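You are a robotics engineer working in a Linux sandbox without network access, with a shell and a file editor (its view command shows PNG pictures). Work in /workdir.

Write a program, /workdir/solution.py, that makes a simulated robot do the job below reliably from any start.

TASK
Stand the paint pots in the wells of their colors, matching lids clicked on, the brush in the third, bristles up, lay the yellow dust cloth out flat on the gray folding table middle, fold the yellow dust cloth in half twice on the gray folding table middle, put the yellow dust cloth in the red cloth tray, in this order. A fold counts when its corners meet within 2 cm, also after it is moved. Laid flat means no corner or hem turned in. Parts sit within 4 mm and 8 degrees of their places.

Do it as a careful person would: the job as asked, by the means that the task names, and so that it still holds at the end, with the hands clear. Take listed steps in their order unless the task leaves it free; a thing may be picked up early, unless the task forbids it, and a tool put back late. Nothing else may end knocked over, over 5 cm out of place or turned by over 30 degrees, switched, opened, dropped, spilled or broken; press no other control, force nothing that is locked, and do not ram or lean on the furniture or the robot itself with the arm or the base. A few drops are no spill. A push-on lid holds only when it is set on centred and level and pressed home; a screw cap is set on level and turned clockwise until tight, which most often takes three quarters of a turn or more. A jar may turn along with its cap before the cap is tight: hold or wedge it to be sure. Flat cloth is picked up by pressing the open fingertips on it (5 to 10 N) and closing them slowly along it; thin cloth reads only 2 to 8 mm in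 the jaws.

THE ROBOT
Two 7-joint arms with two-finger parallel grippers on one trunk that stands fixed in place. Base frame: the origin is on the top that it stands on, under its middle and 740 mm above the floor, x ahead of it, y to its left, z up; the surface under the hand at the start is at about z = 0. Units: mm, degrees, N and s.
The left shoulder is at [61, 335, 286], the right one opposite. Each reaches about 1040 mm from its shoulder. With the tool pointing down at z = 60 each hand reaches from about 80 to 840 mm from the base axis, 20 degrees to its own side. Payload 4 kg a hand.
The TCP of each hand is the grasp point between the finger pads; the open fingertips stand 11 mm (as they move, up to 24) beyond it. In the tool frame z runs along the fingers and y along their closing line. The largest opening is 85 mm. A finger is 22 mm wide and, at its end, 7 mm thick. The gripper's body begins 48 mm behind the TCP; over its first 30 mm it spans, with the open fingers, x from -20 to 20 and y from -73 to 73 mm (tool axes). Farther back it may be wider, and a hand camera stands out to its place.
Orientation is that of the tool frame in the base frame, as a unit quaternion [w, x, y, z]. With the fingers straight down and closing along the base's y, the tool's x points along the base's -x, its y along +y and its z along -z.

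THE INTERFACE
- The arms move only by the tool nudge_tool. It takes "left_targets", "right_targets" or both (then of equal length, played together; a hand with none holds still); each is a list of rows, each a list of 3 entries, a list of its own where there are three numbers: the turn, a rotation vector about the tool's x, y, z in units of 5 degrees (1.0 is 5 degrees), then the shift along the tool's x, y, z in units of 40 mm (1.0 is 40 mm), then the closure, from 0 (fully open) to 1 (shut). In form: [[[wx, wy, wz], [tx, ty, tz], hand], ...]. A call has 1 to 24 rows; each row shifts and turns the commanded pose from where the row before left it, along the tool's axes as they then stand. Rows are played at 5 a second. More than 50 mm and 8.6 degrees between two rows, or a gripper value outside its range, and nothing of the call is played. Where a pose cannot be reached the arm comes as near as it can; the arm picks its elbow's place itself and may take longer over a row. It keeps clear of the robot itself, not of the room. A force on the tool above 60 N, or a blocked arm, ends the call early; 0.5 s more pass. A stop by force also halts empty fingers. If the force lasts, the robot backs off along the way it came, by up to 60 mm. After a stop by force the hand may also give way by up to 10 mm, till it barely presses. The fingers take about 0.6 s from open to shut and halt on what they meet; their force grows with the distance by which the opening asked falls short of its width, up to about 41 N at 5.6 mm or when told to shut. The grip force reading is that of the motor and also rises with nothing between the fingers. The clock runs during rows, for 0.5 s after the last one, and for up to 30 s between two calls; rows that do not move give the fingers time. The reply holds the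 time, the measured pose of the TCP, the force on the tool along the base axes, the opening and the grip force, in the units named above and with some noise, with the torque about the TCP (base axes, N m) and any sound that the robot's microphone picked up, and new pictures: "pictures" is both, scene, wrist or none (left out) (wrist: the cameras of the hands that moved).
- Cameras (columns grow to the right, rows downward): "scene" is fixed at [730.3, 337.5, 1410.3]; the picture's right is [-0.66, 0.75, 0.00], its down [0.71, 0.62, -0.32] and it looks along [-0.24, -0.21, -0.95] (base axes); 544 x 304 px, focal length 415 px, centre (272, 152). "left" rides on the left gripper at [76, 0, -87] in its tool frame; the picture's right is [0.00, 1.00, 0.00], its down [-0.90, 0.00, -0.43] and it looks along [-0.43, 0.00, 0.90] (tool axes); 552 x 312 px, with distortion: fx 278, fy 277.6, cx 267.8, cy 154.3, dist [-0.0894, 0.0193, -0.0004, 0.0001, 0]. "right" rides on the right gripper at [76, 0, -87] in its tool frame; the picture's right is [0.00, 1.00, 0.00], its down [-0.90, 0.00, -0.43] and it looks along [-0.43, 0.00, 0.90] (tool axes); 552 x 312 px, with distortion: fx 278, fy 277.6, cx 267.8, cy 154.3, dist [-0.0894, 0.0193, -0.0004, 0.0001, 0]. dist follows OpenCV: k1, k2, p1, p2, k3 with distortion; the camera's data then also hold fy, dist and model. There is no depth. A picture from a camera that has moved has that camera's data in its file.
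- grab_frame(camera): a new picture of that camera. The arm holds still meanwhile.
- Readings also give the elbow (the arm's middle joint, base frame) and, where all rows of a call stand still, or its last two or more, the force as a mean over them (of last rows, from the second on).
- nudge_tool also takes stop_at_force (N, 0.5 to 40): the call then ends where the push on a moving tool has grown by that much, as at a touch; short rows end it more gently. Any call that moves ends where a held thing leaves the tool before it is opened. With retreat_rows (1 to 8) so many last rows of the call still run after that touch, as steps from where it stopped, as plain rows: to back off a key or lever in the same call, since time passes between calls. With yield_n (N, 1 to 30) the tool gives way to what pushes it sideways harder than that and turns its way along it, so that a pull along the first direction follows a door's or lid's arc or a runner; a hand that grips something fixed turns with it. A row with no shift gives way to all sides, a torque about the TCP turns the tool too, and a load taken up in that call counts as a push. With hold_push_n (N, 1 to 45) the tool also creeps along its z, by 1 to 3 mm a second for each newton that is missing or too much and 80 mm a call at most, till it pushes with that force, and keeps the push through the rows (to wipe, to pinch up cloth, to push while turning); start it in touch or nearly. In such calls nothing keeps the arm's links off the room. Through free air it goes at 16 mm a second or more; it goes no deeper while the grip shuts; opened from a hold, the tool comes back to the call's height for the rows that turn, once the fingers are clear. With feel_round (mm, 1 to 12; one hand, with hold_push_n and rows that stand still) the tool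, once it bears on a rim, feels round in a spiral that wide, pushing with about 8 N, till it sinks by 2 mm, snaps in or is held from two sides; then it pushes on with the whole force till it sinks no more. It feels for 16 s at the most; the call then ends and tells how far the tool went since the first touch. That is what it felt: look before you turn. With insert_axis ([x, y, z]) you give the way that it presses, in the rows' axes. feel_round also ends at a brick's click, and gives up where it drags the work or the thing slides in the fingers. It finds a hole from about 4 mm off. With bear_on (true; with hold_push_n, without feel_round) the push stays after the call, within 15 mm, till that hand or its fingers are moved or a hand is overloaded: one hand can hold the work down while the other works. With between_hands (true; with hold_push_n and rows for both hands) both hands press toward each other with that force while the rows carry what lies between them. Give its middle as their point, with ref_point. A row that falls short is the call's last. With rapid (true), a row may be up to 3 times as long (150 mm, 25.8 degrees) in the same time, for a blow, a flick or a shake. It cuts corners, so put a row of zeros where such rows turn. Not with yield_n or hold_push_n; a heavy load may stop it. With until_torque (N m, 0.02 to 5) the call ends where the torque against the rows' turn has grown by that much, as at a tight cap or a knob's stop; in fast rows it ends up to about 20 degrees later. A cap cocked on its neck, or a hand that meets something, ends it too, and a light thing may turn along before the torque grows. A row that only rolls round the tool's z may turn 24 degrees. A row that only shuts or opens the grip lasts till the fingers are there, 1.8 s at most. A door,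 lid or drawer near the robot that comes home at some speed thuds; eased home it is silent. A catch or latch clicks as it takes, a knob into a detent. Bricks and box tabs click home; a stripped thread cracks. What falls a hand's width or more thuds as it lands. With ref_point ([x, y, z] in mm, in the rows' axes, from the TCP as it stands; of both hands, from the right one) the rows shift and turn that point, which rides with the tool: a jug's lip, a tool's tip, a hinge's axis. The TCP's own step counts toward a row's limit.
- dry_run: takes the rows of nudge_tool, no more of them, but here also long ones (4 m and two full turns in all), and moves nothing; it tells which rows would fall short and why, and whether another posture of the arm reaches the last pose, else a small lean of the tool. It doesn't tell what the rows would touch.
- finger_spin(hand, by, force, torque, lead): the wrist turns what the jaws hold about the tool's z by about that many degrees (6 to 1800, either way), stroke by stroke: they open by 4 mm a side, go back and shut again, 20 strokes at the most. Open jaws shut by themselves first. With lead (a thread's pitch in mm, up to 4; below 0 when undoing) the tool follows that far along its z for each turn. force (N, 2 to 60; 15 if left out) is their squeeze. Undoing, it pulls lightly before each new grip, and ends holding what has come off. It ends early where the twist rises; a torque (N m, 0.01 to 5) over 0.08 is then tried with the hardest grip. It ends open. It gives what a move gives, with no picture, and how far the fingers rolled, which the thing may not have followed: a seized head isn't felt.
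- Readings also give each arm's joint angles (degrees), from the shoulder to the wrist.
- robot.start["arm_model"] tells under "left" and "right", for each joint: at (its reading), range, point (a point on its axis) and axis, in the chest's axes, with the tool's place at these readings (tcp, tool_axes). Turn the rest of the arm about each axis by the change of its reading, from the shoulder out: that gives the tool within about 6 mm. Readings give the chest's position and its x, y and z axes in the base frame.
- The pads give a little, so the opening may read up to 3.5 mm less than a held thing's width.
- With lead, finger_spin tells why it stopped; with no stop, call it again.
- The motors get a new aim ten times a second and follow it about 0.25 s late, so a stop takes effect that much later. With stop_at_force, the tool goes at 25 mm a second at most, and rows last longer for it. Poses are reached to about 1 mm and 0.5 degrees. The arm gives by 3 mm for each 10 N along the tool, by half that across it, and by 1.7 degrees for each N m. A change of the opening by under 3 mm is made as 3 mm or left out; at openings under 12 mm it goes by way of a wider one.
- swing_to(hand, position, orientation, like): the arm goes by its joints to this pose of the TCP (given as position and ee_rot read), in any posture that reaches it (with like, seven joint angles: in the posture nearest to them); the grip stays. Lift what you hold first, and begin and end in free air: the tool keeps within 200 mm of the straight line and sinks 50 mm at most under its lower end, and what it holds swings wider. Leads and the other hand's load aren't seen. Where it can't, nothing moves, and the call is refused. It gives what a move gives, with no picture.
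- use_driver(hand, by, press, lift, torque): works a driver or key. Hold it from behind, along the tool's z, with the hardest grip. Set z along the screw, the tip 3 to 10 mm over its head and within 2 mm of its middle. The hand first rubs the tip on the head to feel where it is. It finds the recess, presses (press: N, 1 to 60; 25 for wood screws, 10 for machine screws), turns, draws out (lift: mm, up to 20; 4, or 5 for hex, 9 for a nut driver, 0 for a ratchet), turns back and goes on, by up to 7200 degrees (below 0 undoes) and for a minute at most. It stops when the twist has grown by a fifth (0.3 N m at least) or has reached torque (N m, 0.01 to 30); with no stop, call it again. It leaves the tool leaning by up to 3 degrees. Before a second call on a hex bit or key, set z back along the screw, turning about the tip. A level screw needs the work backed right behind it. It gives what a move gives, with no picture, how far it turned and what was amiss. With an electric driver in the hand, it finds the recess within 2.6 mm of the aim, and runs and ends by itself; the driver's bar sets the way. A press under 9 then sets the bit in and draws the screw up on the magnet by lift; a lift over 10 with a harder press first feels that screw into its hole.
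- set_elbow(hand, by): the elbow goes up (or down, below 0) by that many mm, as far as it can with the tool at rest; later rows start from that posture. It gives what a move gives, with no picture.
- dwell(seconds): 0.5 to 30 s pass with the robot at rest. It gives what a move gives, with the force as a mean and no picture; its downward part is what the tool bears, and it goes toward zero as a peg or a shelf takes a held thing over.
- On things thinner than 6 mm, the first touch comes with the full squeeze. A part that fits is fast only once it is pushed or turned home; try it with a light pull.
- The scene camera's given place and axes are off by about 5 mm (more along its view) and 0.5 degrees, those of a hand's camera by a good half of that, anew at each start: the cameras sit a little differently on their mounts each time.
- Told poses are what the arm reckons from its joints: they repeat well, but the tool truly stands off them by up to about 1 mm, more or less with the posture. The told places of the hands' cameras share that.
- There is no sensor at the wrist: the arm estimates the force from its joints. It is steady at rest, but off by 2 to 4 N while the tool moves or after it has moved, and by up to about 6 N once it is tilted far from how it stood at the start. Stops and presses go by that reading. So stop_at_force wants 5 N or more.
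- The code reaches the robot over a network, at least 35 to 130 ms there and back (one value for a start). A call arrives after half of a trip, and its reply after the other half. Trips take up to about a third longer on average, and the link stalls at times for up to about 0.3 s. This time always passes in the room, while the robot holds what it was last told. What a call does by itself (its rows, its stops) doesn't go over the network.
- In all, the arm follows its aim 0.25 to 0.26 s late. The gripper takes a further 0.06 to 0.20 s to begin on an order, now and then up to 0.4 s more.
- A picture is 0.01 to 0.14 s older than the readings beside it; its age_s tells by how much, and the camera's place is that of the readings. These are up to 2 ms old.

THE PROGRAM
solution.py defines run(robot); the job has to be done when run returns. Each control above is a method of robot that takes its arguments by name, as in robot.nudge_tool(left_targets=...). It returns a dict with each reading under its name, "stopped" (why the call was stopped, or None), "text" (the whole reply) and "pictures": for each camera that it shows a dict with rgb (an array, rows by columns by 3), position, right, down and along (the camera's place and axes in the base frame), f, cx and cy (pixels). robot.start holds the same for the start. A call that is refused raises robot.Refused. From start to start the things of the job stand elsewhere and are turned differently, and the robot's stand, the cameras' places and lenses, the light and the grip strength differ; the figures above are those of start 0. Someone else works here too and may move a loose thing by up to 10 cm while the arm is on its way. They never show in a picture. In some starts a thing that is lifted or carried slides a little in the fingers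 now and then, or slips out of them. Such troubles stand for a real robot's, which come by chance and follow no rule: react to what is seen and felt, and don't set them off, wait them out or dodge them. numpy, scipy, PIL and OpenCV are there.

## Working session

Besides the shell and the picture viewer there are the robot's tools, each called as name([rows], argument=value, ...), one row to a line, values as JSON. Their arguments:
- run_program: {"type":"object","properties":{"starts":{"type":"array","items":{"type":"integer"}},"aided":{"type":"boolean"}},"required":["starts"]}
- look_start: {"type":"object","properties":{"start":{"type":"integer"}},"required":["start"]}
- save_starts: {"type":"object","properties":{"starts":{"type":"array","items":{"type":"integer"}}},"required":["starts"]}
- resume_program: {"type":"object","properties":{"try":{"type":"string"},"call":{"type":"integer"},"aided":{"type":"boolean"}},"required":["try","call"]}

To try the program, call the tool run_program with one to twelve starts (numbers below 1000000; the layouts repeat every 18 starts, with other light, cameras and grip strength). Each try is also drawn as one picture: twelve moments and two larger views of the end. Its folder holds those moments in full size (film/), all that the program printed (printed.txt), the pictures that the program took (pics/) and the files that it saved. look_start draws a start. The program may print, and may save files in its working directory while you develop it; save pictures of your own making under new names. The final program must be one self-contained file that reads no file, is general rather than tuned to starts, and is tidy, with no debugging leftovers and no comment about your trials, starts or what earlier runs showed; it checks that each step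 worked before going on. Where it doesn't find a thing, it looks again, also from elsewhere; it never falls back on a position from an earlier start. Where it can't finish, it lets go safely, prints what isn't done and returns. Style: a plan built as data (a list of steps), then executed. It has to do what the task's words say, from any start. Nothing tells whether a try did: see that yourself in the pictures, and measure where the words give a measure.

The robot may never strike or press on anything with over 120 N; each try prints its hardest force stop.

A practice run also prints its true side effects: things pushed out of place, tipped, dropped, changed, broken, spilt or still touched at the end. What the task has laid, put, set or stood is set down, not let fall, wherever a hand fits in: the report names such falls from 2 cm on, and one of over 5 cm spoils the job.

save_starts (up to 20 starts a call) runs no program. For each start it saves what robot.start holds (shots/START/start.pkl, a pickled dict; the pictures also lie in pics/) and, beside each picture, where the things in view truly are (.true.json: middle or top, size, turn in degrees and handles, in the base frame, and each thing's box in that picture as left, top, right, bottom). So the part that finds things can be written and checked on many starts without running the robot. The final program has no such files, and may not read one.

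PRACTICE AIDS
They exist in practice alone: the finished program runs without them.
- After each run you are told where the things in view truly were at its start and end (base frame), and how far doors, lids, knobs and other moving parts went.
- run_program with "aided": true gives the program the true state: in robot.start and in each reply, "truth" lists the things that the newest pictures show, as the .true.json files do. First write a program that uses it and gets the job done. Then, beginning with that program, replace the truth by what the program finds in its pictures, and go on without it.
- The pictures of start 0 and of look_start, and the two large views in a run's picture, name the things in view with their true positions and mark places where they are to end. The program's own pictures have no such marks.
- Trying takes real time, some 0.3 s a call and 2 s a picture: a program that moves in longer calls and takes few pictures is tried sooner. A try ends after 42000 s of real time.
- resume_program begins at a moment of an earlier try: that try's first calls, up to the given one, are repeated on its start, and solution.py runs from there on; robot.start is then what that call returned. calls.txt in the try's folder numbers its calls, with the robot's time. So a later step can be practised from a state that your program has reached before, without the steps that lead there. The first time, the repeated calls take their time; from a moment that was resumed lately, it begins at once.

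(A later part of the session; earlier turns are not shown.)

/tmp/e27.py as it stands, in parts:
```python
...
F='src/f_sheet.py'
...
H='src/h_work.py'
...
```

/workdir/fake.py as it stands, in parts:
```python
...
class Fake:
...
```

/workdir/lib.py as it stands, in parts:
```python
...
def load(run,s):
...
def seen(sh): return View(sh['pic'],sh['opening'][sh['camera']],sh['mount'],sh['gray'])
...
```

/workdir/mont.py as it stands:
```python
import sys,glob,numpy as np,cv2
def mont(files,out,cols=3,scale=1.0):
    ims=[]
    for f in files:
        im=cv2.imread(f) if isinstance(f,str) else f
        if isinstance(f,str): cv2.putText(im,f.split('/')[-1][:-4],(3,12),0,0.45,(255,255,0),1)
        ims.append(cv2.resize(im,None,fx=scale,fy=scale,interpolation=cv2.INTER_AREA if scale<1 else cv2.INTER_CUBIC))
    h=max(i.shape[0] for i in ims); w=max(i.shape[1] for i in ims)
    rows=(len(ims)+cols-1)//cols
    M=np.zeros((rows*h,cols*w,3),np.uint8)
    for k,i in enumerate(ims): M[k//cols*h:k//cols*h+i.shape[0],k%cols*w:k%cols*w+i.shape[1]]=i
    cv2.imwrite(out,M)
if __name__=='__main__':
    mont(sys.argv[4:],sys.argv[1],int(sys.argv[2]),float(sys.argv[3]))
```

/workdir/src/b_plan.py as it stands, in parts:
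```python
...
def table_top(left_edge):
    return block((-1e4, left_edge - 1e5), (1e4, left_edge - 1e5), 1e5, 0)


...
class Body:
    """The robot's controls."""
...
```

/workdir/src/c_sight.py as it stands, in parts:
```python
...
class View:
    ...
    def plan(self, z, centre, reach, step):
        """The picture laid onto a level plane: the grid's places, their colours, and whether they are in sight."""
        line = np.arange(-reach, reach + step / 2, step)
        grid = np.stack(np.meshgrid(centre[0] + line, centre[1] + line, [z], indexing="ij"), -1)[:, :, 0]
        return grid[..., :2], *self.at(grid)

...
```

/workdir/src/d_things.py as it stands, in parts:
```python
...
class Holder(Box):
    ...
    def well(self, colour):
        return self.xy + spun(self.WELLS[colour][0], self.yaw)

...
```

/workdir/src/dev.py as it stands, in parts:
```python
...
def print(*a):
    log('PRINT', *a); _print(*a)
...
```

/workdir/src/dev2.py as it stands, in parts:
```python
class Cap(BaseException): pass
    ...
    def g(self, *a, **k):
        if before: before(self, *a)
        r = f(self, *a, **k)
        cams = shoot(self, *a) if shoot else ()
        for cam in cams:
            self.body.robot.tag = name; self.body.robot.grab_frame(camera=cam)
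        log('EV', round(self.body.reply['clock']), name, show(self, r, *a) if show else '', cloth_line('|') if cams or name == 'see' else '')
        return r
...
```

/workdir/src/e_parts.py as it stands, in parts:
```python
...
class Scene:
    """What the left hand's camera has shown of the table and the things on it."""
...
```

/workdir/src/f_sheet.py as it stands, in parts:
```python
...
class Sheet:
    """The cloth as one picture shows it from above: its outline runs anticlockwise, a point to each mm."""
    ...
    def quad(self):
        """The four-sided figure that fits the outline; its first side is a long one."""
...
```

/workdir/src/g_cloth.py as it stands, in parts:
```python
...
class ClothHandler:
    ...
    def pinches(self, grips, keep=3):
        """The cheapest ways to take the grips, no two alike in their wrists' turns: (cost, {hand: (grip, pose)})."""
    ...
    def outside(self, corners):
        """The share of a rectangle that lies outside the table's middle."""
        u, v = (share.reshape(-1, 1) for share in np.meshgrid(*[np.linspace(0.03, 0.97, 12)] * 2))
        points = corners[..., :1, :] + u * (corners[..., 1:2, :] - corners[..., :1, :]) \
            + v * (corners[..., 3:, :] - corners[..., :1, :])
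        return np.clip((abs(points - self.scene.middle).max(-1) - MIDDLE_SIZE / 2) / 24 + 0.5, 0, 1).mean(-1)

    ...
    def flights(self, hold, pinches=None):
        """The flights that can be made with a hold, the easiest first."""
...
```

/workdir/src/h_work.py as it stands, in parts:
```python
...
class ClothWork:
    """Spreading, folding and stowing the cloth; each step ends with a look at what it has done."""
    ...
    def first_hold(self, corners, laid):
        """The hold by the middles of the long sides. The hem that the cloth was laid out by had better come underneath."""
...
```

```bash
cd /workdir && cat src/a_core.py
```

```text
import contextlib
import dataclasses
import functools
import itertools
import math
import re

import cv2
import numpy as np
from scipy import ndimage, optimize
from scipy.spatial.transform import Rotation

FULL_OPEN = 85.0
CAMERA_TILT = 25.5
CAMERA_PLACE = np.array([76.0, 0.0, -87.0])
WRIST_TO_TCP = 309.5
GIVE = 0.3                      # mm that the arm gives along the tool for each newton
JOINT_GIVE = np.array([0.07, 0.075, 0.06, 0.05, 0, 0, 0])       # degrees that each joint gives for each N m


class Trouble(Exception):
    """A step cannot go on as planned."""


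# ---------------------------------------------------------------- geometry
# A hand's pose is seven numbers: x, y, z of the TCP, the heading of the tool's x (the camera's side),
# the lean of the fingers toward the base's x and y, in degrees, and the opening.

def unit(v):
    v = np.asarray(v, float)
    return v / max(np.linalg.norm(v), 1e-9)


def apart(a, b):
    return float(np.linalg.norm(np.asarray(a)[:2] - np.asarray(b)[:2]))


def heading(degrees):
    return np.array([math.cos(math.radians(degrees)), math.sin(math.radians(degrees))])


def bearing(v):
    return math.degrees(math.atan2(v[1], v[0]))


def wrap(degrees, period=360.0):
    return (degrees + period / 2) % period - period / 2


def across(v):
    return np.array([-v[1], v[0]])


def spun(v, degrees):
    """Vectors in the plane, turned anticlockwise."""
    c, s = heading(degrees)
    return np.asarray(v, float) @ np.array([[c, s], [-s, c]])


def pose(xy, z, yaw, lean=(0.0, 0.0), opening=FULL_OPEN):
    return np.array([xy[0], xy[1], z, yaw, lean[0], lean[1], opening], float)


def axes_of(p):
    """The tool's axes, as columns, for one pose or an array of poses."""
    flat = np.radians(np.reshape(p, (-1, 7))[:, 3:6])
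    zero = np.zeros(len(flat))
    c, s = np.cos(flat[:, 0]), np.sin(flat[:, 0])
    upright = np.stack([c, s, zero, s, -c, zero, zero, zero, zero - 1], 1).reshape(-1, 3, 3)
    lean = Rotation.from_rotvec(np.c_[flat[:, 2], -flat[:, 1], zero]).as_matrix()
    return (lean @ upright).reshape(np.shape(p)[:-1] + (3, 3))


def pose_of(position, axes, near_yaw, opening):
    z = axes[:, 2]
    lean = unit(z[:2]) * math.degrees(math.acos(np.clip(-z[2], -1, 1)))
    upright = Rotation.from_rotvec([-lean[1], lean[0], 0.0], degrees=True).as_matrix() @ axes
    return pose(position, position[2], near_yaw + wrap(bearing(upright[:, 0]) - near_yaw), lean, opening)


def moved(p, dxy=(0.0, 0.0), dz=0.0, opening=None):
    p = p + np.array([dxy[0], dxy[1], dz, 0, 0, 0, 0.0])
    if opening is not None:
        p[6] = opening
    return p


def tip_reach(opening):
    """How far the fingertips stand beyond the TCP at this opening."""
    return 24.0 - 0.935 * (56.94 - np.sqrt(57.15 ** 2 - (opening / 2 - 4.9) ** 2))


def tip_pose(xy, z, yaw, lean=(0.0, 0.0), opening=0.0):
    """The pose that puts the middle between the fingertips at this place."""
    return by_tips(pose(xy, z, yaw, lean, opening))


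def by_tips(poses):
    """Poses given by the place of the fingertips, as poses of the TCP."""
    poses = np.array(poses)
    poses[..., :3] -= axes_of(poses)[..., 2] * tip_reach(poses[..., 6, None])
    return poses


def tip_of(p):
    return p[:3] + axes_of(p)[:, 2] * tip_reach(p[6])


def view_pose(xy, height, yaw, tilt=CAMERA_TILT, opening=FULL_OPEN):
    """The pose whose camera looks at this place from this height: straight down at the full tilt."""
    p = pose(np.asarray(xy)[:2] + heading(yaw) * height * math.tan(math.radians(CAMERA_TILT - tilt)),
             height, yaw, heading(yaw) * tilt, opening)
    p[:3] -= axes_of(p) @ CAMERA_PLACE
    return p


def rows_between(a, b, step=45.0, angle=8.0):
    d = b - a
    tilt, lean = math.hypot(d[4], d[5]), max(math.hypot(a[4], a[5]), math.hypot(b[4], b[5]))
    return max(np.linalg.norm(d[:3]) / step, math.hypot(abs(d[3]) + tilt * lean / 120, tilt) / angle)


# ---------------------------------------------------------------- the arms

class Kinematics:
    """An arm's joints, worked for many postures at once."""

    def __init__(self, model, chest, chest_axes, sign):
        frame = np.array(chest_axes, float).T
        self.sign = sign
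        self.rest = np.radians(model["at"])
        self.limits = np.array(model["range"], float)
        self.points = np.array(model["point"]) @ frame.T + chest
        self.axes = np.array([unit(a) for a in model["axis"]]) @ frame.T
        self.skews = np.array([np.cross(np.eye(3), a) for a in self.axes])
        self.tcp = frame @ model["tcp"] + chest
        self.tool = Rotation.from_matrix(frame @ np.array(model["tool_axes"]).T).as_matrix()
        self.foot, self.shoulder = self.points[0], self.points[1]
        self.upper = np.linalg.norm(self.points[3] - self.points[1])
        self.fore = np.linalg.norm(self.points[5] - self.points[3])

    def forward(self, q):
        """For each posture: the TCP, the tool's axes, and each joint's point and axis."""
        rot, shift = np.tile(np.eye(3), (len(q), 1, 1)), np.zeros((len(q), 3))
        points, axes = np.empty((len(q), 7, 3)), np.empty((len(q), 7, 3))
        for i, skew in enumerate(self.skews):
            points[:, i], axes[:, i] = rot @ self.points[i] + shift, rot @ self.axes[i]
            angle = (q[:, i] - self.rest[i])[:, None, None]
            rot = rot @ (np.eye(3) + np.sin(angle) * skew + (1 - np.cos(angle)) * (skew @ skew))
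            shift = points[:, i] - rot @ self.points[i]
        return rot @ self.tcp + shift, rot @ self.tool, points, axes

    def follow(self, q, poses, rounds=3):
        """The postures that the least joint motion reaches, their joints' points, and the misses in mm."""
        goal, q = axes_of(poses), q.copy()
        for left in range(rounds, -1, -1):
            tcp, tool, points, axes = self.forward(q)
            twist = np.cross(tool, goal, axis=1).sum(2) / 2
            miss = np.c_[poses[:, :3] - tcp, 200 * twist]
            size = np.linalg.norm(miss, axis=1)
            if not left or size.max() < 1:
                return q, points, size
            jac = np.concatenate([np.cross(axes, tcp[:, None] - points), 200 * axes], 2)
            miss *= np.minimum(1, 120 / np.maximum(size, 1e-6))[:, None]
            q += (jac @ np.linalg.solve(jac.transpose(0, 2, 1) @ jac + 60 * np.eye(6), miss[..., None]))[..., 0]

    def upright(self, poses):
        """The postures with the elbow up that reach these poses."""
        z = axes_of(poses)[:, :, 2]
        arm = poses[:, :3] - WRIST_TO_TCP * z - self.shoulder
        span = np.clip(np.linalg.norm(arm, axis=1), abs(self.upper - self.fore) + 1, self.upper + self.fore - 1)
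        azimuth = np.arctan2(arm[:, 1], arm[:, 0])
        lift = np.arctan2(np.hypot(arm[:, 0], arm[:, 1]), arm[:, 2]) - np.arccos(
            (self.upper ** 2 + span ** 2 - self.fore ** 2) / (2 * self.upper * span))
        bend = np.arccos((span ** 2 - self.upper ** 2 - self.fore ** 2) / (2 * self.upper * self.fore))
        pitch = np.arctan2(z[:, 0] * np.cos(azimuth) + z[:, 1] * np.sin(azimuth), z[:, 2]) % (2 * np.pi)
        roll = -self.sign * (np.radians(poses[:, 3]) - azimuth)
        q = np.c_[-self.sign * azimuth, lift, 0 * lift, bend, 0 * lift, pitch - lift - bend, roll]
        return self.follow(q, poses, 12)[0]


def swivel(points):
    """How far the elbow has swung out of the upright plane through the shoulder and the wrist, in degrees."""
    upper, reach = points[..., 3, :] - points[..., 1, :], points[..., 5, :] - points[..., 1, :]
    side = np.cross([0, 0, 1.0], reach)
    over = np.cross(reach, side) / np.linalg.norm(reach, axis=-1, keepdims=True)
    return abs(np.degrees(np.arctan2((upper * side).sum(-1), (upper * over).sum(-1))))


class Hand:
    """One arm: its model, its newest readings and the pose that it was last told."""

    def __init__(self, side, start):
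        self.side = side
        self.sign = 1 if side == "left" else -1
        self.model = Kinematics(start["arm_model"][side], np.array(start["chest position"]), start["chest axes"],
                                self.sign)
        self.read(start)
        self.aim = moved(self.pose, opening=FULL_OPEN)

    def read(self, reply):
        def get(name):
            return np.array(reply[f"{self.side}_{name}"], float)

        w, x, y, z = get("ee_rot")
        self.joints = np.radians(get("joint angles"))
        self.swivel = float(swivel(self.model.forward(self.joints[None])[2])[0])
        self.force = get("wrist_force")
        self.opening = float(get("gripper_width"))
        rolled = self.joints.copy()
        rolled[[4, 6]] = 0
        axes = self.model.forward(rolled[None])[3][0]
        yaw = wrap(bearing(axes[5]) - 90) - self.sign * math.degrees(
            self.joints[6] + self.joints[4] * math.cos(self.joints[5]))
        self.pose = pose_of(get("position"), Rotation.from_quat([x, y, z, w]).as_matrix(), yaw, self.opening)

    def braced(self, force):
        """The aim that keeps the hand in its place, and level, while the arm gives under this push from below."""
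        _, _, points, axes = self.model.forward(self.joints[None])
        levers = np.cross(axes[0], tip_of(self.pose) - points[0])
        turns = JOINT_GIVE * levers[:, 2] * force / 1000
        shift, tilt = np.radians(turns) @ levers, turns @ axes[0]
        return self.aim - (shift[0], shift[1], 0, 0, -tilt[1], tilt[0], 0)

    def outward(self, xy):
        """The heading from the shoulder to this place: the middle of the wrist's range there."""
        return bearing(np.asarray(xy)[:2] - self.model.shoulder[:2])

    def yaws(self, xy, yaw, period=180.0):
        """The headings, whole periods from this one, that lie in the wrist's range at this place."""
        middle = self.outward(xy)
        first = middle + wrap(yaw - middle, period)
        count = int(180 / period) + 1
        return [first + k * period for k in range(-count, count + 1) if abs(first + k * period - middle) < 165]


class Path:
    """Rows for one hand or both, gathered before they are played."""

    def __init__(self, *hands):
        self.hands = hands
        self.rows = {hand: [hand.aim] for hand in hands}

    def ends(self):
        return [self.rows[hand][-1] for hand in self.hands]

    def to(self, *goals, speed=220.0, rows=1):
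        """Straight on to one pose for each hand, at most at this speed in mm/s."""
        count = max([rows] + [math.ceil(rows_between(a, b, speed / 5) - 1e-6) for a, b in zip(self.ends(), goals)])
        for hand, start, goal in zip(self.hands, self.ends(), goals):
            self.rows[hand] += [start + (goal - start) * i / count for i in range(1, count + 1)]
        return self

    def through(self, keys, speed=220.0):
        """On through a list of poses for each hand, without halting at them."""
        keys = np.array([np.vstack([start, way]) for start, way in zip(self.ends(), keys)])
        legs = [max(rows_between(a, b, speed / 5) for a, b in zip(keys[:, i], keys[:, i + 1])) + 1e-6
                for i in range(keys.shape[1] - 1)]
        marks = np.r_[0, np.cumsum(legs)]
        times = np.linspace(0, marks[-1], math.ceil(marks[-1]) + 1)[1:]
        for hand, way in zip(self.hands, keys):
            self.rows[hand] += list(np.array([np.interp(times, marks, column) for column in way.T]).T)
        return self

    def up(self, dz, **how):
        return self.to(*[moved(p, dz=dz) for p in self.ends()], **how)

    def grip(self, opening, rows=1):
        return self.to(*[moved(p, opening=opening) for p in self.ends()], rows=rows)

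    def wait(self, rows):
        return self.to(*self.ends(), rows=rows)
```

```bash
cd /workdir && cat src/b_plan.py
```

```text
# ---------------------------------------------------------------- rehearsing a motion

FORBIDDEN = 100.0               # the cost from which a way is not gone
SAFE_HEIGHT = 130.0             # fingertips this high pass over all that stands on the table
SWING_HEIGHT = 180.0            # and from this height they do so in a swing, which may sink

# Balls that cover the hand, in the tool's axes: x, y when shut, y gained for each mm of opening, z, radius.
FINGER_BALLS = np.array([(x, s * y, s * 0.5, z, r) for s in (-1, 1) for x, y, z, r in (
    (-6, 3, -5, 5), (6, 3, -5, 5), (-5, 5, -18, 7), (5, 5, -18, 7), (0, 9, -32, 11), (0, 16, -48, 15))])
PALM_BALLS = np.array([(0, -41, -0.14, -68, 22), (0, 41, 0.14, -68, 22), (0, 0, 0, -75, 28), (0, 0, 0, -115, 44),
                       (0, 0, 0, -160, 46), (0, 0, 0, -210, 46), (0, 0, 0, -260, 48), (0, 0, 0, -310, 54),
                       (78, 0, 0, -97, 33), (45, 0, 0, -120, 30), (-20, 0, 0, -92, 32)])
HAND_BALLS = np.vstack([FINGER_BALLS, PALM_BALLS])
COLUMN_HEIGHTS = np.arange(30.0, 300, 50)
BALL_RADII = np.r_[HAND_BALLS[:, 4], [48.0] * 4, [54.0] * 6, [52.0] * len(COLUMN_HEIGHTS)]
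OUTER = slice(0, len(HAND_BALLS))
COARSE = np.r_[4, 10, len(FINGER_BALLS):len(BALL_RADII)]
COARSE_RADII = BALL_RADII[COARSE] + np.r_[18, 18, [0] * (len(COARSE) - 2)]
DRIFT_RADII = COARSE_RADII + 16 * (COARSE >= len(HAND_BALLS))       # an elbow's place is less sure than a hand's
# The robot's own middle: its foot, the plate on it, the mast and the head.
TRUNK_BALLS = np.array([(0, 0, 15, 54), (45, 0, 98, 36), (0, 0, 98, 40), (-50, 0, 98, 40), (-100, 0, 98, 45)]
                       + [(-0.27 * z, 0, 100 + z, 32) for z in range(40, 800, 45)] + [(-220, 0, 950, 130)], float)


def hand_balls(poses):
    opening = poses[..., 6, None]
    z = HAND_BALLS[:, 3] + (np.arange(len(HAND_BALLS)) < len(FINGER_BALLS)) * tip_reach(opening)
    local = np.stack([HAND_BALLS[:, 0] + 0 * z, HAND_BALLS[:, 1] + HAND_BALLS[:, 2] * opening, z], -1)
    return poses[..., None, :3] + local @ np.swapaxes(axes_of(poses), -1, -2)


def arm_balls(model, poses, points):
    shoulder, elbow, wrist = (points[..., i, None, :] for i in (1, 3, 5))
    column = np.c_[np.tile(model.foot[:2], (len(COLUMN_HEIGHTS), 1)), COLUMN_HEIGHTS]
    return np.concatenate([hand_balls(poses),
                           wrist + (elbow - wrist) * np.linspace(0.2, 0.8, 4)[:, None],
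                           elbow + (shoulder - elbow) * np.linspace(0, 0.85, 6)[:, None],
                           np.broadcast_to(column, poses.shape[:-1] + column.shape)], -2)


def subdivided(rows, parts):
    """Rows along the second axis, with each step between them cut into so many parts."""
    steps = [rows[:, :-1] + np.diff(rows, axis=1) * i / parts for i in range(1, parts + 1)]
    return np.concatenate([rows[:, :1], np.stack(steps, 2).reshape(len(rows), -1, *rows.shape[2:])], 1)


def gap_between(a, a_radii, b, b_radii):
    """The least gap between two sets of balls, over all leading axes."""
    square = (a ** 2).sum(-1)[..., :, None] + (b ** 2).sum(-1)[..., None, :] - 2 * a @ np.swapaxes(b, -1, -2)
    return (np.sqrt(np.maximum(square, 0)) - a_radii[:, None] - b_radii).min((-1, -2))


def block(a, b, radius, height):
    """Something that stands on the table: a line in the plane, a radius round it, and its height."""
    return np.array([a[0], a[1], b[0], b[1], radius, height], float)


def table_top(left_edge):
    return block((-1e4, left_edge - 1e5), (1e4, left_edge - 1e5), 1e5, 0)


def plan_gap(xy, blocks):
    """How far each point lies from each block's outline, seen from above."""
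    start, line = blocks[:, :2], blocks[:, 2:4] - blocks[:, :2]
    offset = np.asarray(xy)[..., None, :2] - start
    along = np.clip((offset * line).sum(-1) / np.maximum((line ** 2).sum(-1), 1e-9), 0, 1)
    return np.linalg.norm(offset - along[..., None] * line, axis=-1) - blocks[:, 4]


def block_gap(balls, radii, blocks):
    if not len(blocks):
        return np.full(balls.shape[:-2], 1e3)
    blocks = np.array(blocks)
    side, above = plan_gap(balls, blocks), balls[..., 2, None] - blocks[:, 5]
    gap = np.hypot(np.maximum(side, 0), np.maximum(above, 0)) + np.minimum(np.maximum(side, above), 0)
    return (gap - radii[:, None]).min((-1, -2))


def squeeze(margin, hard, easy):
    """A cost that is nothing with an easy margin, 1 at the hard limit and forbidding beyond it."""
    short = np.maximum(easy - margin, 0) / (easy - hard)
    return np.where(margin < hard, FORBIDDEN * short, short ** 2)


def tightest(margins, hard, easy, leaving=False):
    """The cost of the least margin along the second axis. A way may leave a place that is too tight."""
    return squeeze(margins.min(1) + leaving * np.maximum(hard + 3 - margins[:, 0], 0), hard, easy)


LEANS = np.array([[(x, y) for y in range(-40, 41, 8)] for x in range(-32, 33, 8)], float)


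def lean_strains(hand, tips, leans):
    """How hard it comes to the arm to have its fingertips at each place with each of that place's leans."""
    angle = np.radians(np.linalg.norm(leans, axis=-1, keepdims=True))
    back = np.concatenate([-np.radians(leans) * np.sinc(angle / np.pi), np.cos(angle)], -1)
    arm = tips[:, None, None] + back * (WRIST_TO_TCP + 24) - hand.model.shoulder
    span, aside = np.linalg.norm(arm, axis=-1), np.linalg.norm(arm[..., :2], axis=-1)
    trunk = gap_between(tips[:, None, None, None] + back[..., None, :] * np.array([[110.0], [220.0], [330.0]]),
                        np.full(3, 52.0), TRUNK_BALLS[:9, :3], TRUNK_BALLS[:9, 3])
    return sum((np.maximum(short, 0) / scale) ** 2 for short, scale in (
        (280 - span, 14), (span - 695, 14), (190 - aside, 40), (35 - trunk, 12), (angle[..., 0] - 0.72, 0.03)))


def easy_leans(tips, wishes):
    """For each hand and place of its fingertips, a lean near the wished one that keeps the arm at ease.

    Hands that are near each other splay apart, and lean alike along the line between them."""
    first, last = (tips[hand][:, :2] for hand in (list(tips)[0], list(tips)[-1]))
    span = np.linalg.norm(last - first, axis=1)[:, None, None, None]
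    line = np.where(span > 1, (last - first)[:, None, None] / np.maximum(span, 1), [1.0, 0.0])
    grid = LEANS[..., :1] * line + LEANS[..., 1:] * line[..., ::-1] * [-1, 1]
    costs, splays = {}, {}
    for hand, side in zip(tips, (1, -1)):
        splays[hand] = line * side * np.clip((160 - span) / 6, 0, 12) * (span > 1)
        costs[hand] = lean_strains(hand, tips[hand], grid + splays[hand]) \
            + ((grid - wishes[:, None, None]) ** 2).sum(-1) / 15 ** 2
    shared = sum(cost.min(2, keepdims=True) for cost in costs.values())
    leans = {}
    for hand, cost in costs.items():
        cost = np.where(span[..., 0] < 200, cost - cost.min(2, keepdims=True) + shared, cost)
        weight = np.exp(-4 * (cost - cost.min((1, 2), keepdims=True)))[..., None]
        leans[hand] = (weight * grid).sum((1, 2)) / weight.sum((1, 2)) + splays[hand][:, 0, 0]
    return leans


class Rehearsal:
    """Ways that one hand might go, each a list of key poses, tried on the arm's model."""

    def __init__(self, hand, ways, blocks, steps=3, from_here=False):
        self.ways = np.array(ways)
        model, poses = hand.model, subdivided(self.ways, steps)
        q = np.tile(hand.joints, (len(ways), 1)) if from_here else model.upright(poses[:, 0])
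        joints, points, misses = [], [], []
        for i in range(poses.shape[1]):
            q, at, miss = model.follow(q, poses[:, i], 6)
            joints.append(q), points.append(at), misses.append(miss)
        joints, points = np.degrees(np.stack(joints, 1)), np.stack(points, 1)
        self.swivel = swivel(points)
        balls = arm_balls(model, *[subdivided(rows, 4 if from_here else 1) for rows in (poses, points)])
        self.balls, hand_only = balls[:, :, COARSE], (balls[:, :, OUTER], BALL_RADII[OUTER])
        self.trunk_gap = gap_between(self.balls, DRIFT_RADII, TRUNK_BALLS[:, :3], TRUNK_BALLS[:, 3])
        own, palm = len(BALL_RADII) - len(COLUMN_HEIGHTS) - 1, len(FINGER_BALLS)
        cost = functools.partial(tightest, leaving=from_here)
        self.parts = {
            "reach": squeeze(-np.max(misses, 0), -6.0, -2.0),
            "joints": cost(np.minimum(joints - model.limits[:, 0], model.limits[:, 1] - joints),
                           np.array([8, 8, 8, 2.5, 8, 3, 7]), np.array([40, 30, 60, 14, 50, 15, 35])).sum(1),
            "posture": (np.minimum(joints[:, int(from_here):, 1].min(1), 0) / 16) ** 2 + (self.swivel.max(1) / 40) ** 2,
            "trunk": cost(self.trunk_gap, 8, 35),
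            "column": cost(gap_between(*hand_only, balls[:, :, own:], BALL_RADII[own:]), 15, 45),
            "things": 3 * cost(block_gap(*hand_only, blocks[1:]), 1.5, 14),
            "table": cost(block_gap(balls[:, :, palm:own], BALL_RADII[palm:own], blocks[:1]), 6, 20)}
        self.cost = sum(self.parts.values())


class Body:
    """The robot's controls."""

    def __init__(self, robot):
        self.robot = robot
        self.left, self.right = self.hands = [Hand(side, robot.start) for side in ("left", "right")]
        self.reply = robot.start
        self.heard, self.row_reached = "", 0
        self.table = table_top(1e4)
        self.things = lambda: []

    def blocks(self):
        """The table's top and then all that stands on it."""
        return [self.table] + self.things()

    def other(self, hand):
        return self.right if hand is self.left else self.left

    def take(self, reply):
        self.reply = reply
        self.heard += reply["text"]
        for hand in self.hands:
            hand.read(reply)
        return reply["stopped"]

    @staticmethod
    def row(a, b):
        axes = axes_of(a)
        spin = Rotation.from_matrix(axes.T @ axes_of(b)).as_rotvec(degrees=True) / 5
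        return [spin.tolist(), (axes.T @ (b[:3] - a[:3]) / 40).tolist(), float(np.clip(1 - b[6] / FULL_OPEN, 0, 1))]

    def foresee(self, rows):
        """For each hand at each of its rows: how far its elbow will have swung, and the arm's gap to the rest of the robot."""
        trials = [Rehearsal(hand, [poses], [self.table], 1, True) for hand, poses in rows.items()]
        between = gap_between(trials[0].balls, COARSE_RADII, trials[1].balls, COARSE_RADII) if len(trials) == 2 else math.inf
        return (np.array([trial.swivel[0] for trial in trials]),
                np.array([np.minimum(trial.trunk_gap, between + 12)[0, ::4] for trial in trials]))

    def rows_at_ease(self, path, first):
        """How many rows of a path, from this one on, can be played before an elbow has drifted far, or near the robot."""
        rows = {hand: np.array(path.rows[hand][first:first + 25]) for hand in path.hands}
        if not any(len(poses) > 2 and rows_between(poses.min(0), poses.max(0)) > 1.2 for poses in rows.values()):
            return 24
        swivels, gaps = self.foresee({hand: poses[::2] for hand, poses in rows.items()})
        return min([24, *2 * np.flatnonzero(np.any((swivels > 50) | (swivels > 14) & (gaps < 22), 0)) - 2])

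    def play(self, path, **options):
        """Plays a path; tells why it stopped early, or None."""
        first, count = 0, len(path.rows[path.hands[0]]) - 1
        while first < count:
            length = 24 if options else self.rows_at_ease(path, first)
            if length < 3:
                self.raise_elbows(path.hands, 9)
                length = max(3, self.rows_at_ease(path, first))
            rows = {hand: path.rows[hand][first:first + length + 1] for hand in path.hands}
            targets = {hand.side + "_targets": [self.row(a, b) for a, b in zip(poses, poses[1:])]
                       for hand, poses in rows.items()}
            stopped = self.take(self.robot.nudge_tool(**targets, **options))
            for hand, poses in rows.items():
                hand.aim = poses[-1]
                if stopped or "hold_push_n" in options or rows_between(hand.aim, hand.pose, 1.6, 1.0) > 1:
                    down = axes_of(hand.pose)[:, 2]
                    load = -float(hand.force @ down)
                    hand.aim = moved(hand.pose, opening=hand.aim[6])
                    hand.aim[:3] += down * GIVE * (load if load > 4 and not stopped else 0)
            if stopped:
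                row = re.search(r"row (\d+)", stopped)
                self.row_reached = min(count, first + (int(row.group(1)) if row else length))
                return stopped
            first += length
        return None

    def play_out(self, path):
        """Plays a path to its end, also where the cloth leaves a hand on the way; tells whether it did leave."""
        stopped, left = self.play(path), False
        while stopped:
            if "left the tool" not in stopped:
                raise Trouble(f"the way is barred: {stopped}")
            rest = [path.rows[hand][self.row_reached:] for hand in path.hands]
            path, left = Path(*path.hands).through(rest, 130), True
            stopped = self.play(path)
        return left

    def rate(self, ways):
        """The cost of each way. Both hands go the ways of the same number together; a hand with none rests."""
        trials = [Rehearsal(hand, ways.get(hand, [[self.rest_pose(hand)]]), self.blocks()) for hand in self.hands]
        between = gap_between(trials[0].balls, COARSE_RADII, trials[1].balls, COARSE_RADII)
        return sum(trial.cost + tightest(trial.trunk_gap[:, -4:], 19, 36) for trial in trials) \
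            + 2 * tightest(between, 10, 45) + tightest(between[:, -4:], 21, 30)

    def polish(self, ways, stiffness, rounds=5, count=36):
        """Searches at random for leans that make these ways easier; the fingertips keep their places.

        For each key, the stiffness is the cost of ten degrees; the first key keeps its lean. Gives the cost and the ways."""
        random = np.random.default_rng(0)
        tips = {hand: np.array([np.r_[tip_of(p), p[3:]] for p in way]) for hand, way in ways.items()}
        places = np.linspace(0, 4, len(stiffness))[:, None]
        blend = np.maximum(0, 1 - abs(places - np.arange(1, 5)))
        blend[1:, 0] = np.maximum(blend[1:, 0], places[1:, 0] < 1)
        best, spread = np.zeros((len(ways), 4, 2)), 9.0
        for _ in range(rounds):
            shape = (count,) + best.shape
            draws = best + spread * (random.normal(size=shape) * 0.6 + random.normal(size=(count, 1, 4, 2)) * 0.7) \
                * (random.random((count, 1, 4, 1)) < 0.7)
            draws[0] = best
            offsets = np.zeros((count, len(ways), len(stiffness), 7))
            offsets[..., 4:6] = blend @ draws
            tried = {hand: by_tips(keys + offsets[:, i]) for i, (hand, keys) in enumerate(tips.items())}
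            costs = self.rate(tried) + ((offsets / 10) ** 2).sum((1, 3)) @ stiffness
            i = np.argmin(costs)
            best, spread = draws[i], spread * (0.9 if costs[i] > FORBIDDEN else 0.6)
        return float(costs[i]), {hand: keys[i] for hand, keys in tried.items()}

    def swing(self, hand, goal):
        """Goes by the joints to this pose, with the elbow up; tells what hindered it, or None."""
        if tip_of(hand.aim)[2] < SWING_HEIGHT - 10:
            self.play(Path(hand).up(SWING_HEIGHT - tip_of(hand.aim)[2]))
        x, y, z, w = Rotation.from_matrix(axes_of(goal)).as_quat()
        like = np.degrees(hand.model.upright(goal[None])[0])
        try:
            stopped = self.take(self.robot.swing_to(hand=hand.side, position=goal[:3].tolist(),
                                                    orientation=[w, x, y, z], like=like.tolist()))
        except self.robot.Refused as refusal:
            return str(refusal)
        hand.aim = moved(hand.pose, opening=hand.aim[6])
        return stopped

    def rest_pose(self, hand):
        return pose((410, 450) if hand is self.left else (420, -350), 260, 5, opening=hand.aim[6])

    def routes(self, hand, goal):
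        """Ways of five keys from where the hand is to the goal: at once, early or late, over the top or by the side."""
        start, rest = hand.aim, self.rest_pose(hand)
        quarters = [start + (goal - start) * i / 4 for i in range(5)]
        bow = np.outer([0, 0.8, 1, 0.8, 0], np.eye(7)[2] * 90)
        out = np.outer([0, 0.8, 1, 0.8, 0], np.r_[heading(hand.outward(quarters[2])) * 110, np.zeros(5)])
        rest[3] = quarters[2][3]
        ways = np.array([quarters, quarters + bow, quarters + out, quarters + out + bow,
                         [start, quarters[2], goal, goal, goal], [start, start, start, quarters[2], goal],
                         [start, rest, rest, rest, goal], [start, rest, goal, goal, goal]])
        lengths = [sum(rows_between(a, b) for a, b in zip(way, way[1:])) for way in ways]
        return ways, np.array(lengths) / 25 + [0, 0.1, 0.1, 0.2, 0.3, 0.3, 0.3, 0.3]

    def best_route(self, goals):
        """The best routes of the left and the right hand to their goals, and their cost."""
        routes = [self.routes(hand, goals[hand]) for hand in self.hands]
        trials = [Rehearsal(hand, ways, self.blocks(), from_here=True) for hand, (ways, _) in zip(self.hands, routes)]
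        left, right = (trial.cost + extra for trial, (_, extra) in zip(trials, routes))
        gaps = gap_between(trials[0].balls[:, :, None], COARSE_RADII, trials[1].balls.swapaxes(0, 1), COARSE_RADII)
        total = left[:, None] + right + 2 * tightest(gaps, 8, 45, True)
        i, j = np.unravel_index(np.argmin(total), total.shape)
        return (routes[0][0][i], routes[1][0][j]), float(total[i, j])

    def route(self, goals):
        """The best routes to the goals, and their cost; a hand with no goal gives way if it must."""
        ways, cost = self.best_route({hand: goals.get(hand, hand.aim) for hand in self.hands})
        if len(goals) == 1 and cost > 2:
            aside = self.best_route({hand: goals.get(hand, self.rest_pose(hand)) for hand in self.hands})
            ways, cost = min((ways, cost), (aside[0], aside[1] + 0.5), key=lambda choice: choice[1])
        return ways, cost

    def go(self, ways):
        moving = {hand: way for hand, way in zip(self.hands, ways) if np.ptp(way, axis=0).max() > 1e-6}
        return self.play(Path(*moving).through(moving.values())) if moving else None

    def draw_near(self, goals):
        """Goes a part of the way and sets the elbows right there, since they drift on long ways; tells whether it could."""
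        for shares in ((1, 0.7), (0.7, 1), (0.7, 0.7), (1, 0), (0, 1), (0.4, 0.4)):
            ways, cost = self.best_route({hand: hand.aim + (goals.get(hand, hand.aim) - hand.aim) * share
                                          for hand, share in zip(self.hands, shares)})
            if cost < 8:
                stopped = self.go(ways)
                self.raise_elbows(self.hands, 9)
                return not stopped
        return False

    def travel(self, goals):
        """Takes the hands through free air to these poses."""
        low = [hand for hand in goals if tip_of(hand.aim)[2] < SAFE_HEIGHT - 25
               and np.linalg.norm((hand.aim - goals[hand])[:3]) > 45]
        if low:
            self.play(Path(*low).to(*[moved(hand.aim, dz=SAFE_HEIGHT - tip_of(hand.aim)[2]) for hand in low]))
        self.raise_elbows(goals, 28)
        ways, cost = self.route(goals)
        if cost >= FORBIDDEN and self.draw_near(goals):
            ways, cost = self.route(goals)
        stopped = self.go(ways) if cost < FORBIDDEN else self.swing_round(goals)
        if not stopped and not self.arrived(goals):
            stopped = self.swing_round(goals) or (None if self.arrived(goals) else "an arm fell short")
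        if stopped:
            raise Trouble(f"the way is barred: {stopped}")

    def raise_elbows(self, hands, drift):
        """Brings back up the elbows that have swung sideways by more than so many degrees."""
        for hand in hands:
            if hand.swivel > drift:
                with contextlib.suppress(self.robot.Refused):
                    self.take(self.robot.set_elbow(hand=hand.side, by=150))

    def arrived(self, goals):
        """Whether the hands are at their goals, with the arms at ease."""
        self.raise_elbows(goals, 13)
        return all(rows_between(hand.pose, goal, 12, 5) < 1 and hand.swivel < 40 for hand, goal in goals.items())

    def swing_round(self, goals):
        """Reaches the goals by the joints and by way of the rest poses, where no straight route serves."""
        for hand in sorted(self.hands, key=lambda hand: -hand.sign * hand.aim[1]):
            if rows_between(hand.aim, self.rest_pose(hand)) > 0.5 or hand.swivel > 25:
                self.swing(hand, self.rest_pose(hand))
        ways, cost = self.best_route({hand: goals.get(hand, hand.aim) for hand in self.hands})
        if cost < FORBIDDEN:
            return self.go(ways)
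        for hand, goal in goals.items():
            stopped = self.swing(hand, moved(goal, dz=max(0.0, SWING_HEIGHT - tip_of(goal)[2])))
            if stopped:
                return stopped
        return self.play(Path(*goals).to(*goals.values()))
```

```bash
cd /workdir && cat > t_f1p.py <<'E'
"""why a first fold cannot be planned: RUN:start:n ..."""
import sys,os,time
os.environ['OMP_NUM_THREADS']='1'
import lib,numpy as np
from lib import *
from fake import Fake
def setup(n):
    r=Fake(n,vars(lib)); b=Body(r); sc=Scene(b); T=r.T; hc=np.array(T['pot holder']['centre'][:2]); sc.middle=hc-(400,34); b.table=table_top(sc.middle[1]+450)
    sc.holder.xy=hc; sc.tray.xy=np.array(T['red cloth tray']['centre'][:2]); sc.tray.yaw=T['red cloth tray']['yaw']
    for p in sc.parts.values(): p.xy=sc.holder.well(p.colour); p.foot=47 if 'lid' in p.name else 5
    return ClothWork(sc)
if __name__=='__main__':
  for a in sys.argv[1:]:
    run,s,n=a.split(':'); sh=load(run,s)[int(n)]; C=np.array(sh['truth']['yellow dust cloth']['own_corners'])[:,:2]
    W=setup(int(s)); H=W.handler; z=Sheet(seen(sh),C.mean(0)); q=z.quad(); hold=W.first_hold(q,None)
    t=time.time(); P=H.pinches(hold.grips); F=H.flights(hold); p=H.plan(hold)
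    print(a,'mid',W.scene.middle.round(),'centre',q.mean(0).round(),'grips',[g.xy.round().tolist() for g in hold.grips],'out %.2f'%H.outside(q),'pinches',[round(c,1) for c,_ in P],'flights',len(F),[round(f.cost) for f in F[:3]],'plan',p and round(p.cost),'%.0fs'%(time.time()-t))
E
python3 t_f1p.py 028:105:88 028:105:94 028:105:98 028:108:86 030:128:38 030:135:68 030:128:43 030:135:74
```

```text
028:105:88 mid [200. 150.] centre [215.  80.] grips [[92.0, 87.0], [337.0, 73.0]] out 0.11 pinches [2.9, 2.9, 2.9] flights 14 [5, 5, 6] plan 10 11s
028:105:94 mid [200. 150.] centre [249. 149.] grips [[144.0, 206.0], [355.0, 91.0]] out 0.04 pinches [2.9, 3.5] flights 3 [5, 5, 6] plan 55 12s
028:105:98 mid [200. 150.] centre [294. 213.] grips [[189.0, 273.0], [398.0, 153.0]] out 0.20 pinches [3.7] flights 3 [7, 8, 8] plan 57 12s
028:108:86 mid [200. 100.] centre [246.   9.] grips [[140.0, 70.0], [352.0, -51.0]] out 0.18 pinches [0.8, 0.8, 1.2] flights 15 [4, 4, 4] plan 8 14s
030:128:38 mid [150. 100.] centre [204.  97.] grips [[118.0, 11.0], [290.0, 184.0]] out 0.06 pinches [] flights 0 [] plan None 0s
030:135:68 mid [150.  50.] centre [227.  74.] grips [[142.0, -13.0], [313.0, 161.0]] out 0.11 pinches [1.0, 1.2, 1.2] flights 0 [] plan None 17s
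030:128:43 mid [150. 100.] centre [228. 102.] grips [[123.0, 40.0], [333.0, 164.0]] out 0.08 pinches [1.3, 1.6, 2.4] flights 20 [4, 4, 4] plan 12 8s
030:135:74 mid [150.  50.] centre [260.   7.] grips [[143.0, 36.0], [377.0, -22.0]] out 0.19 pinches [0.2, 0.3, 1.2] flights 19 [2, 2, 2] plan 5 9s
```

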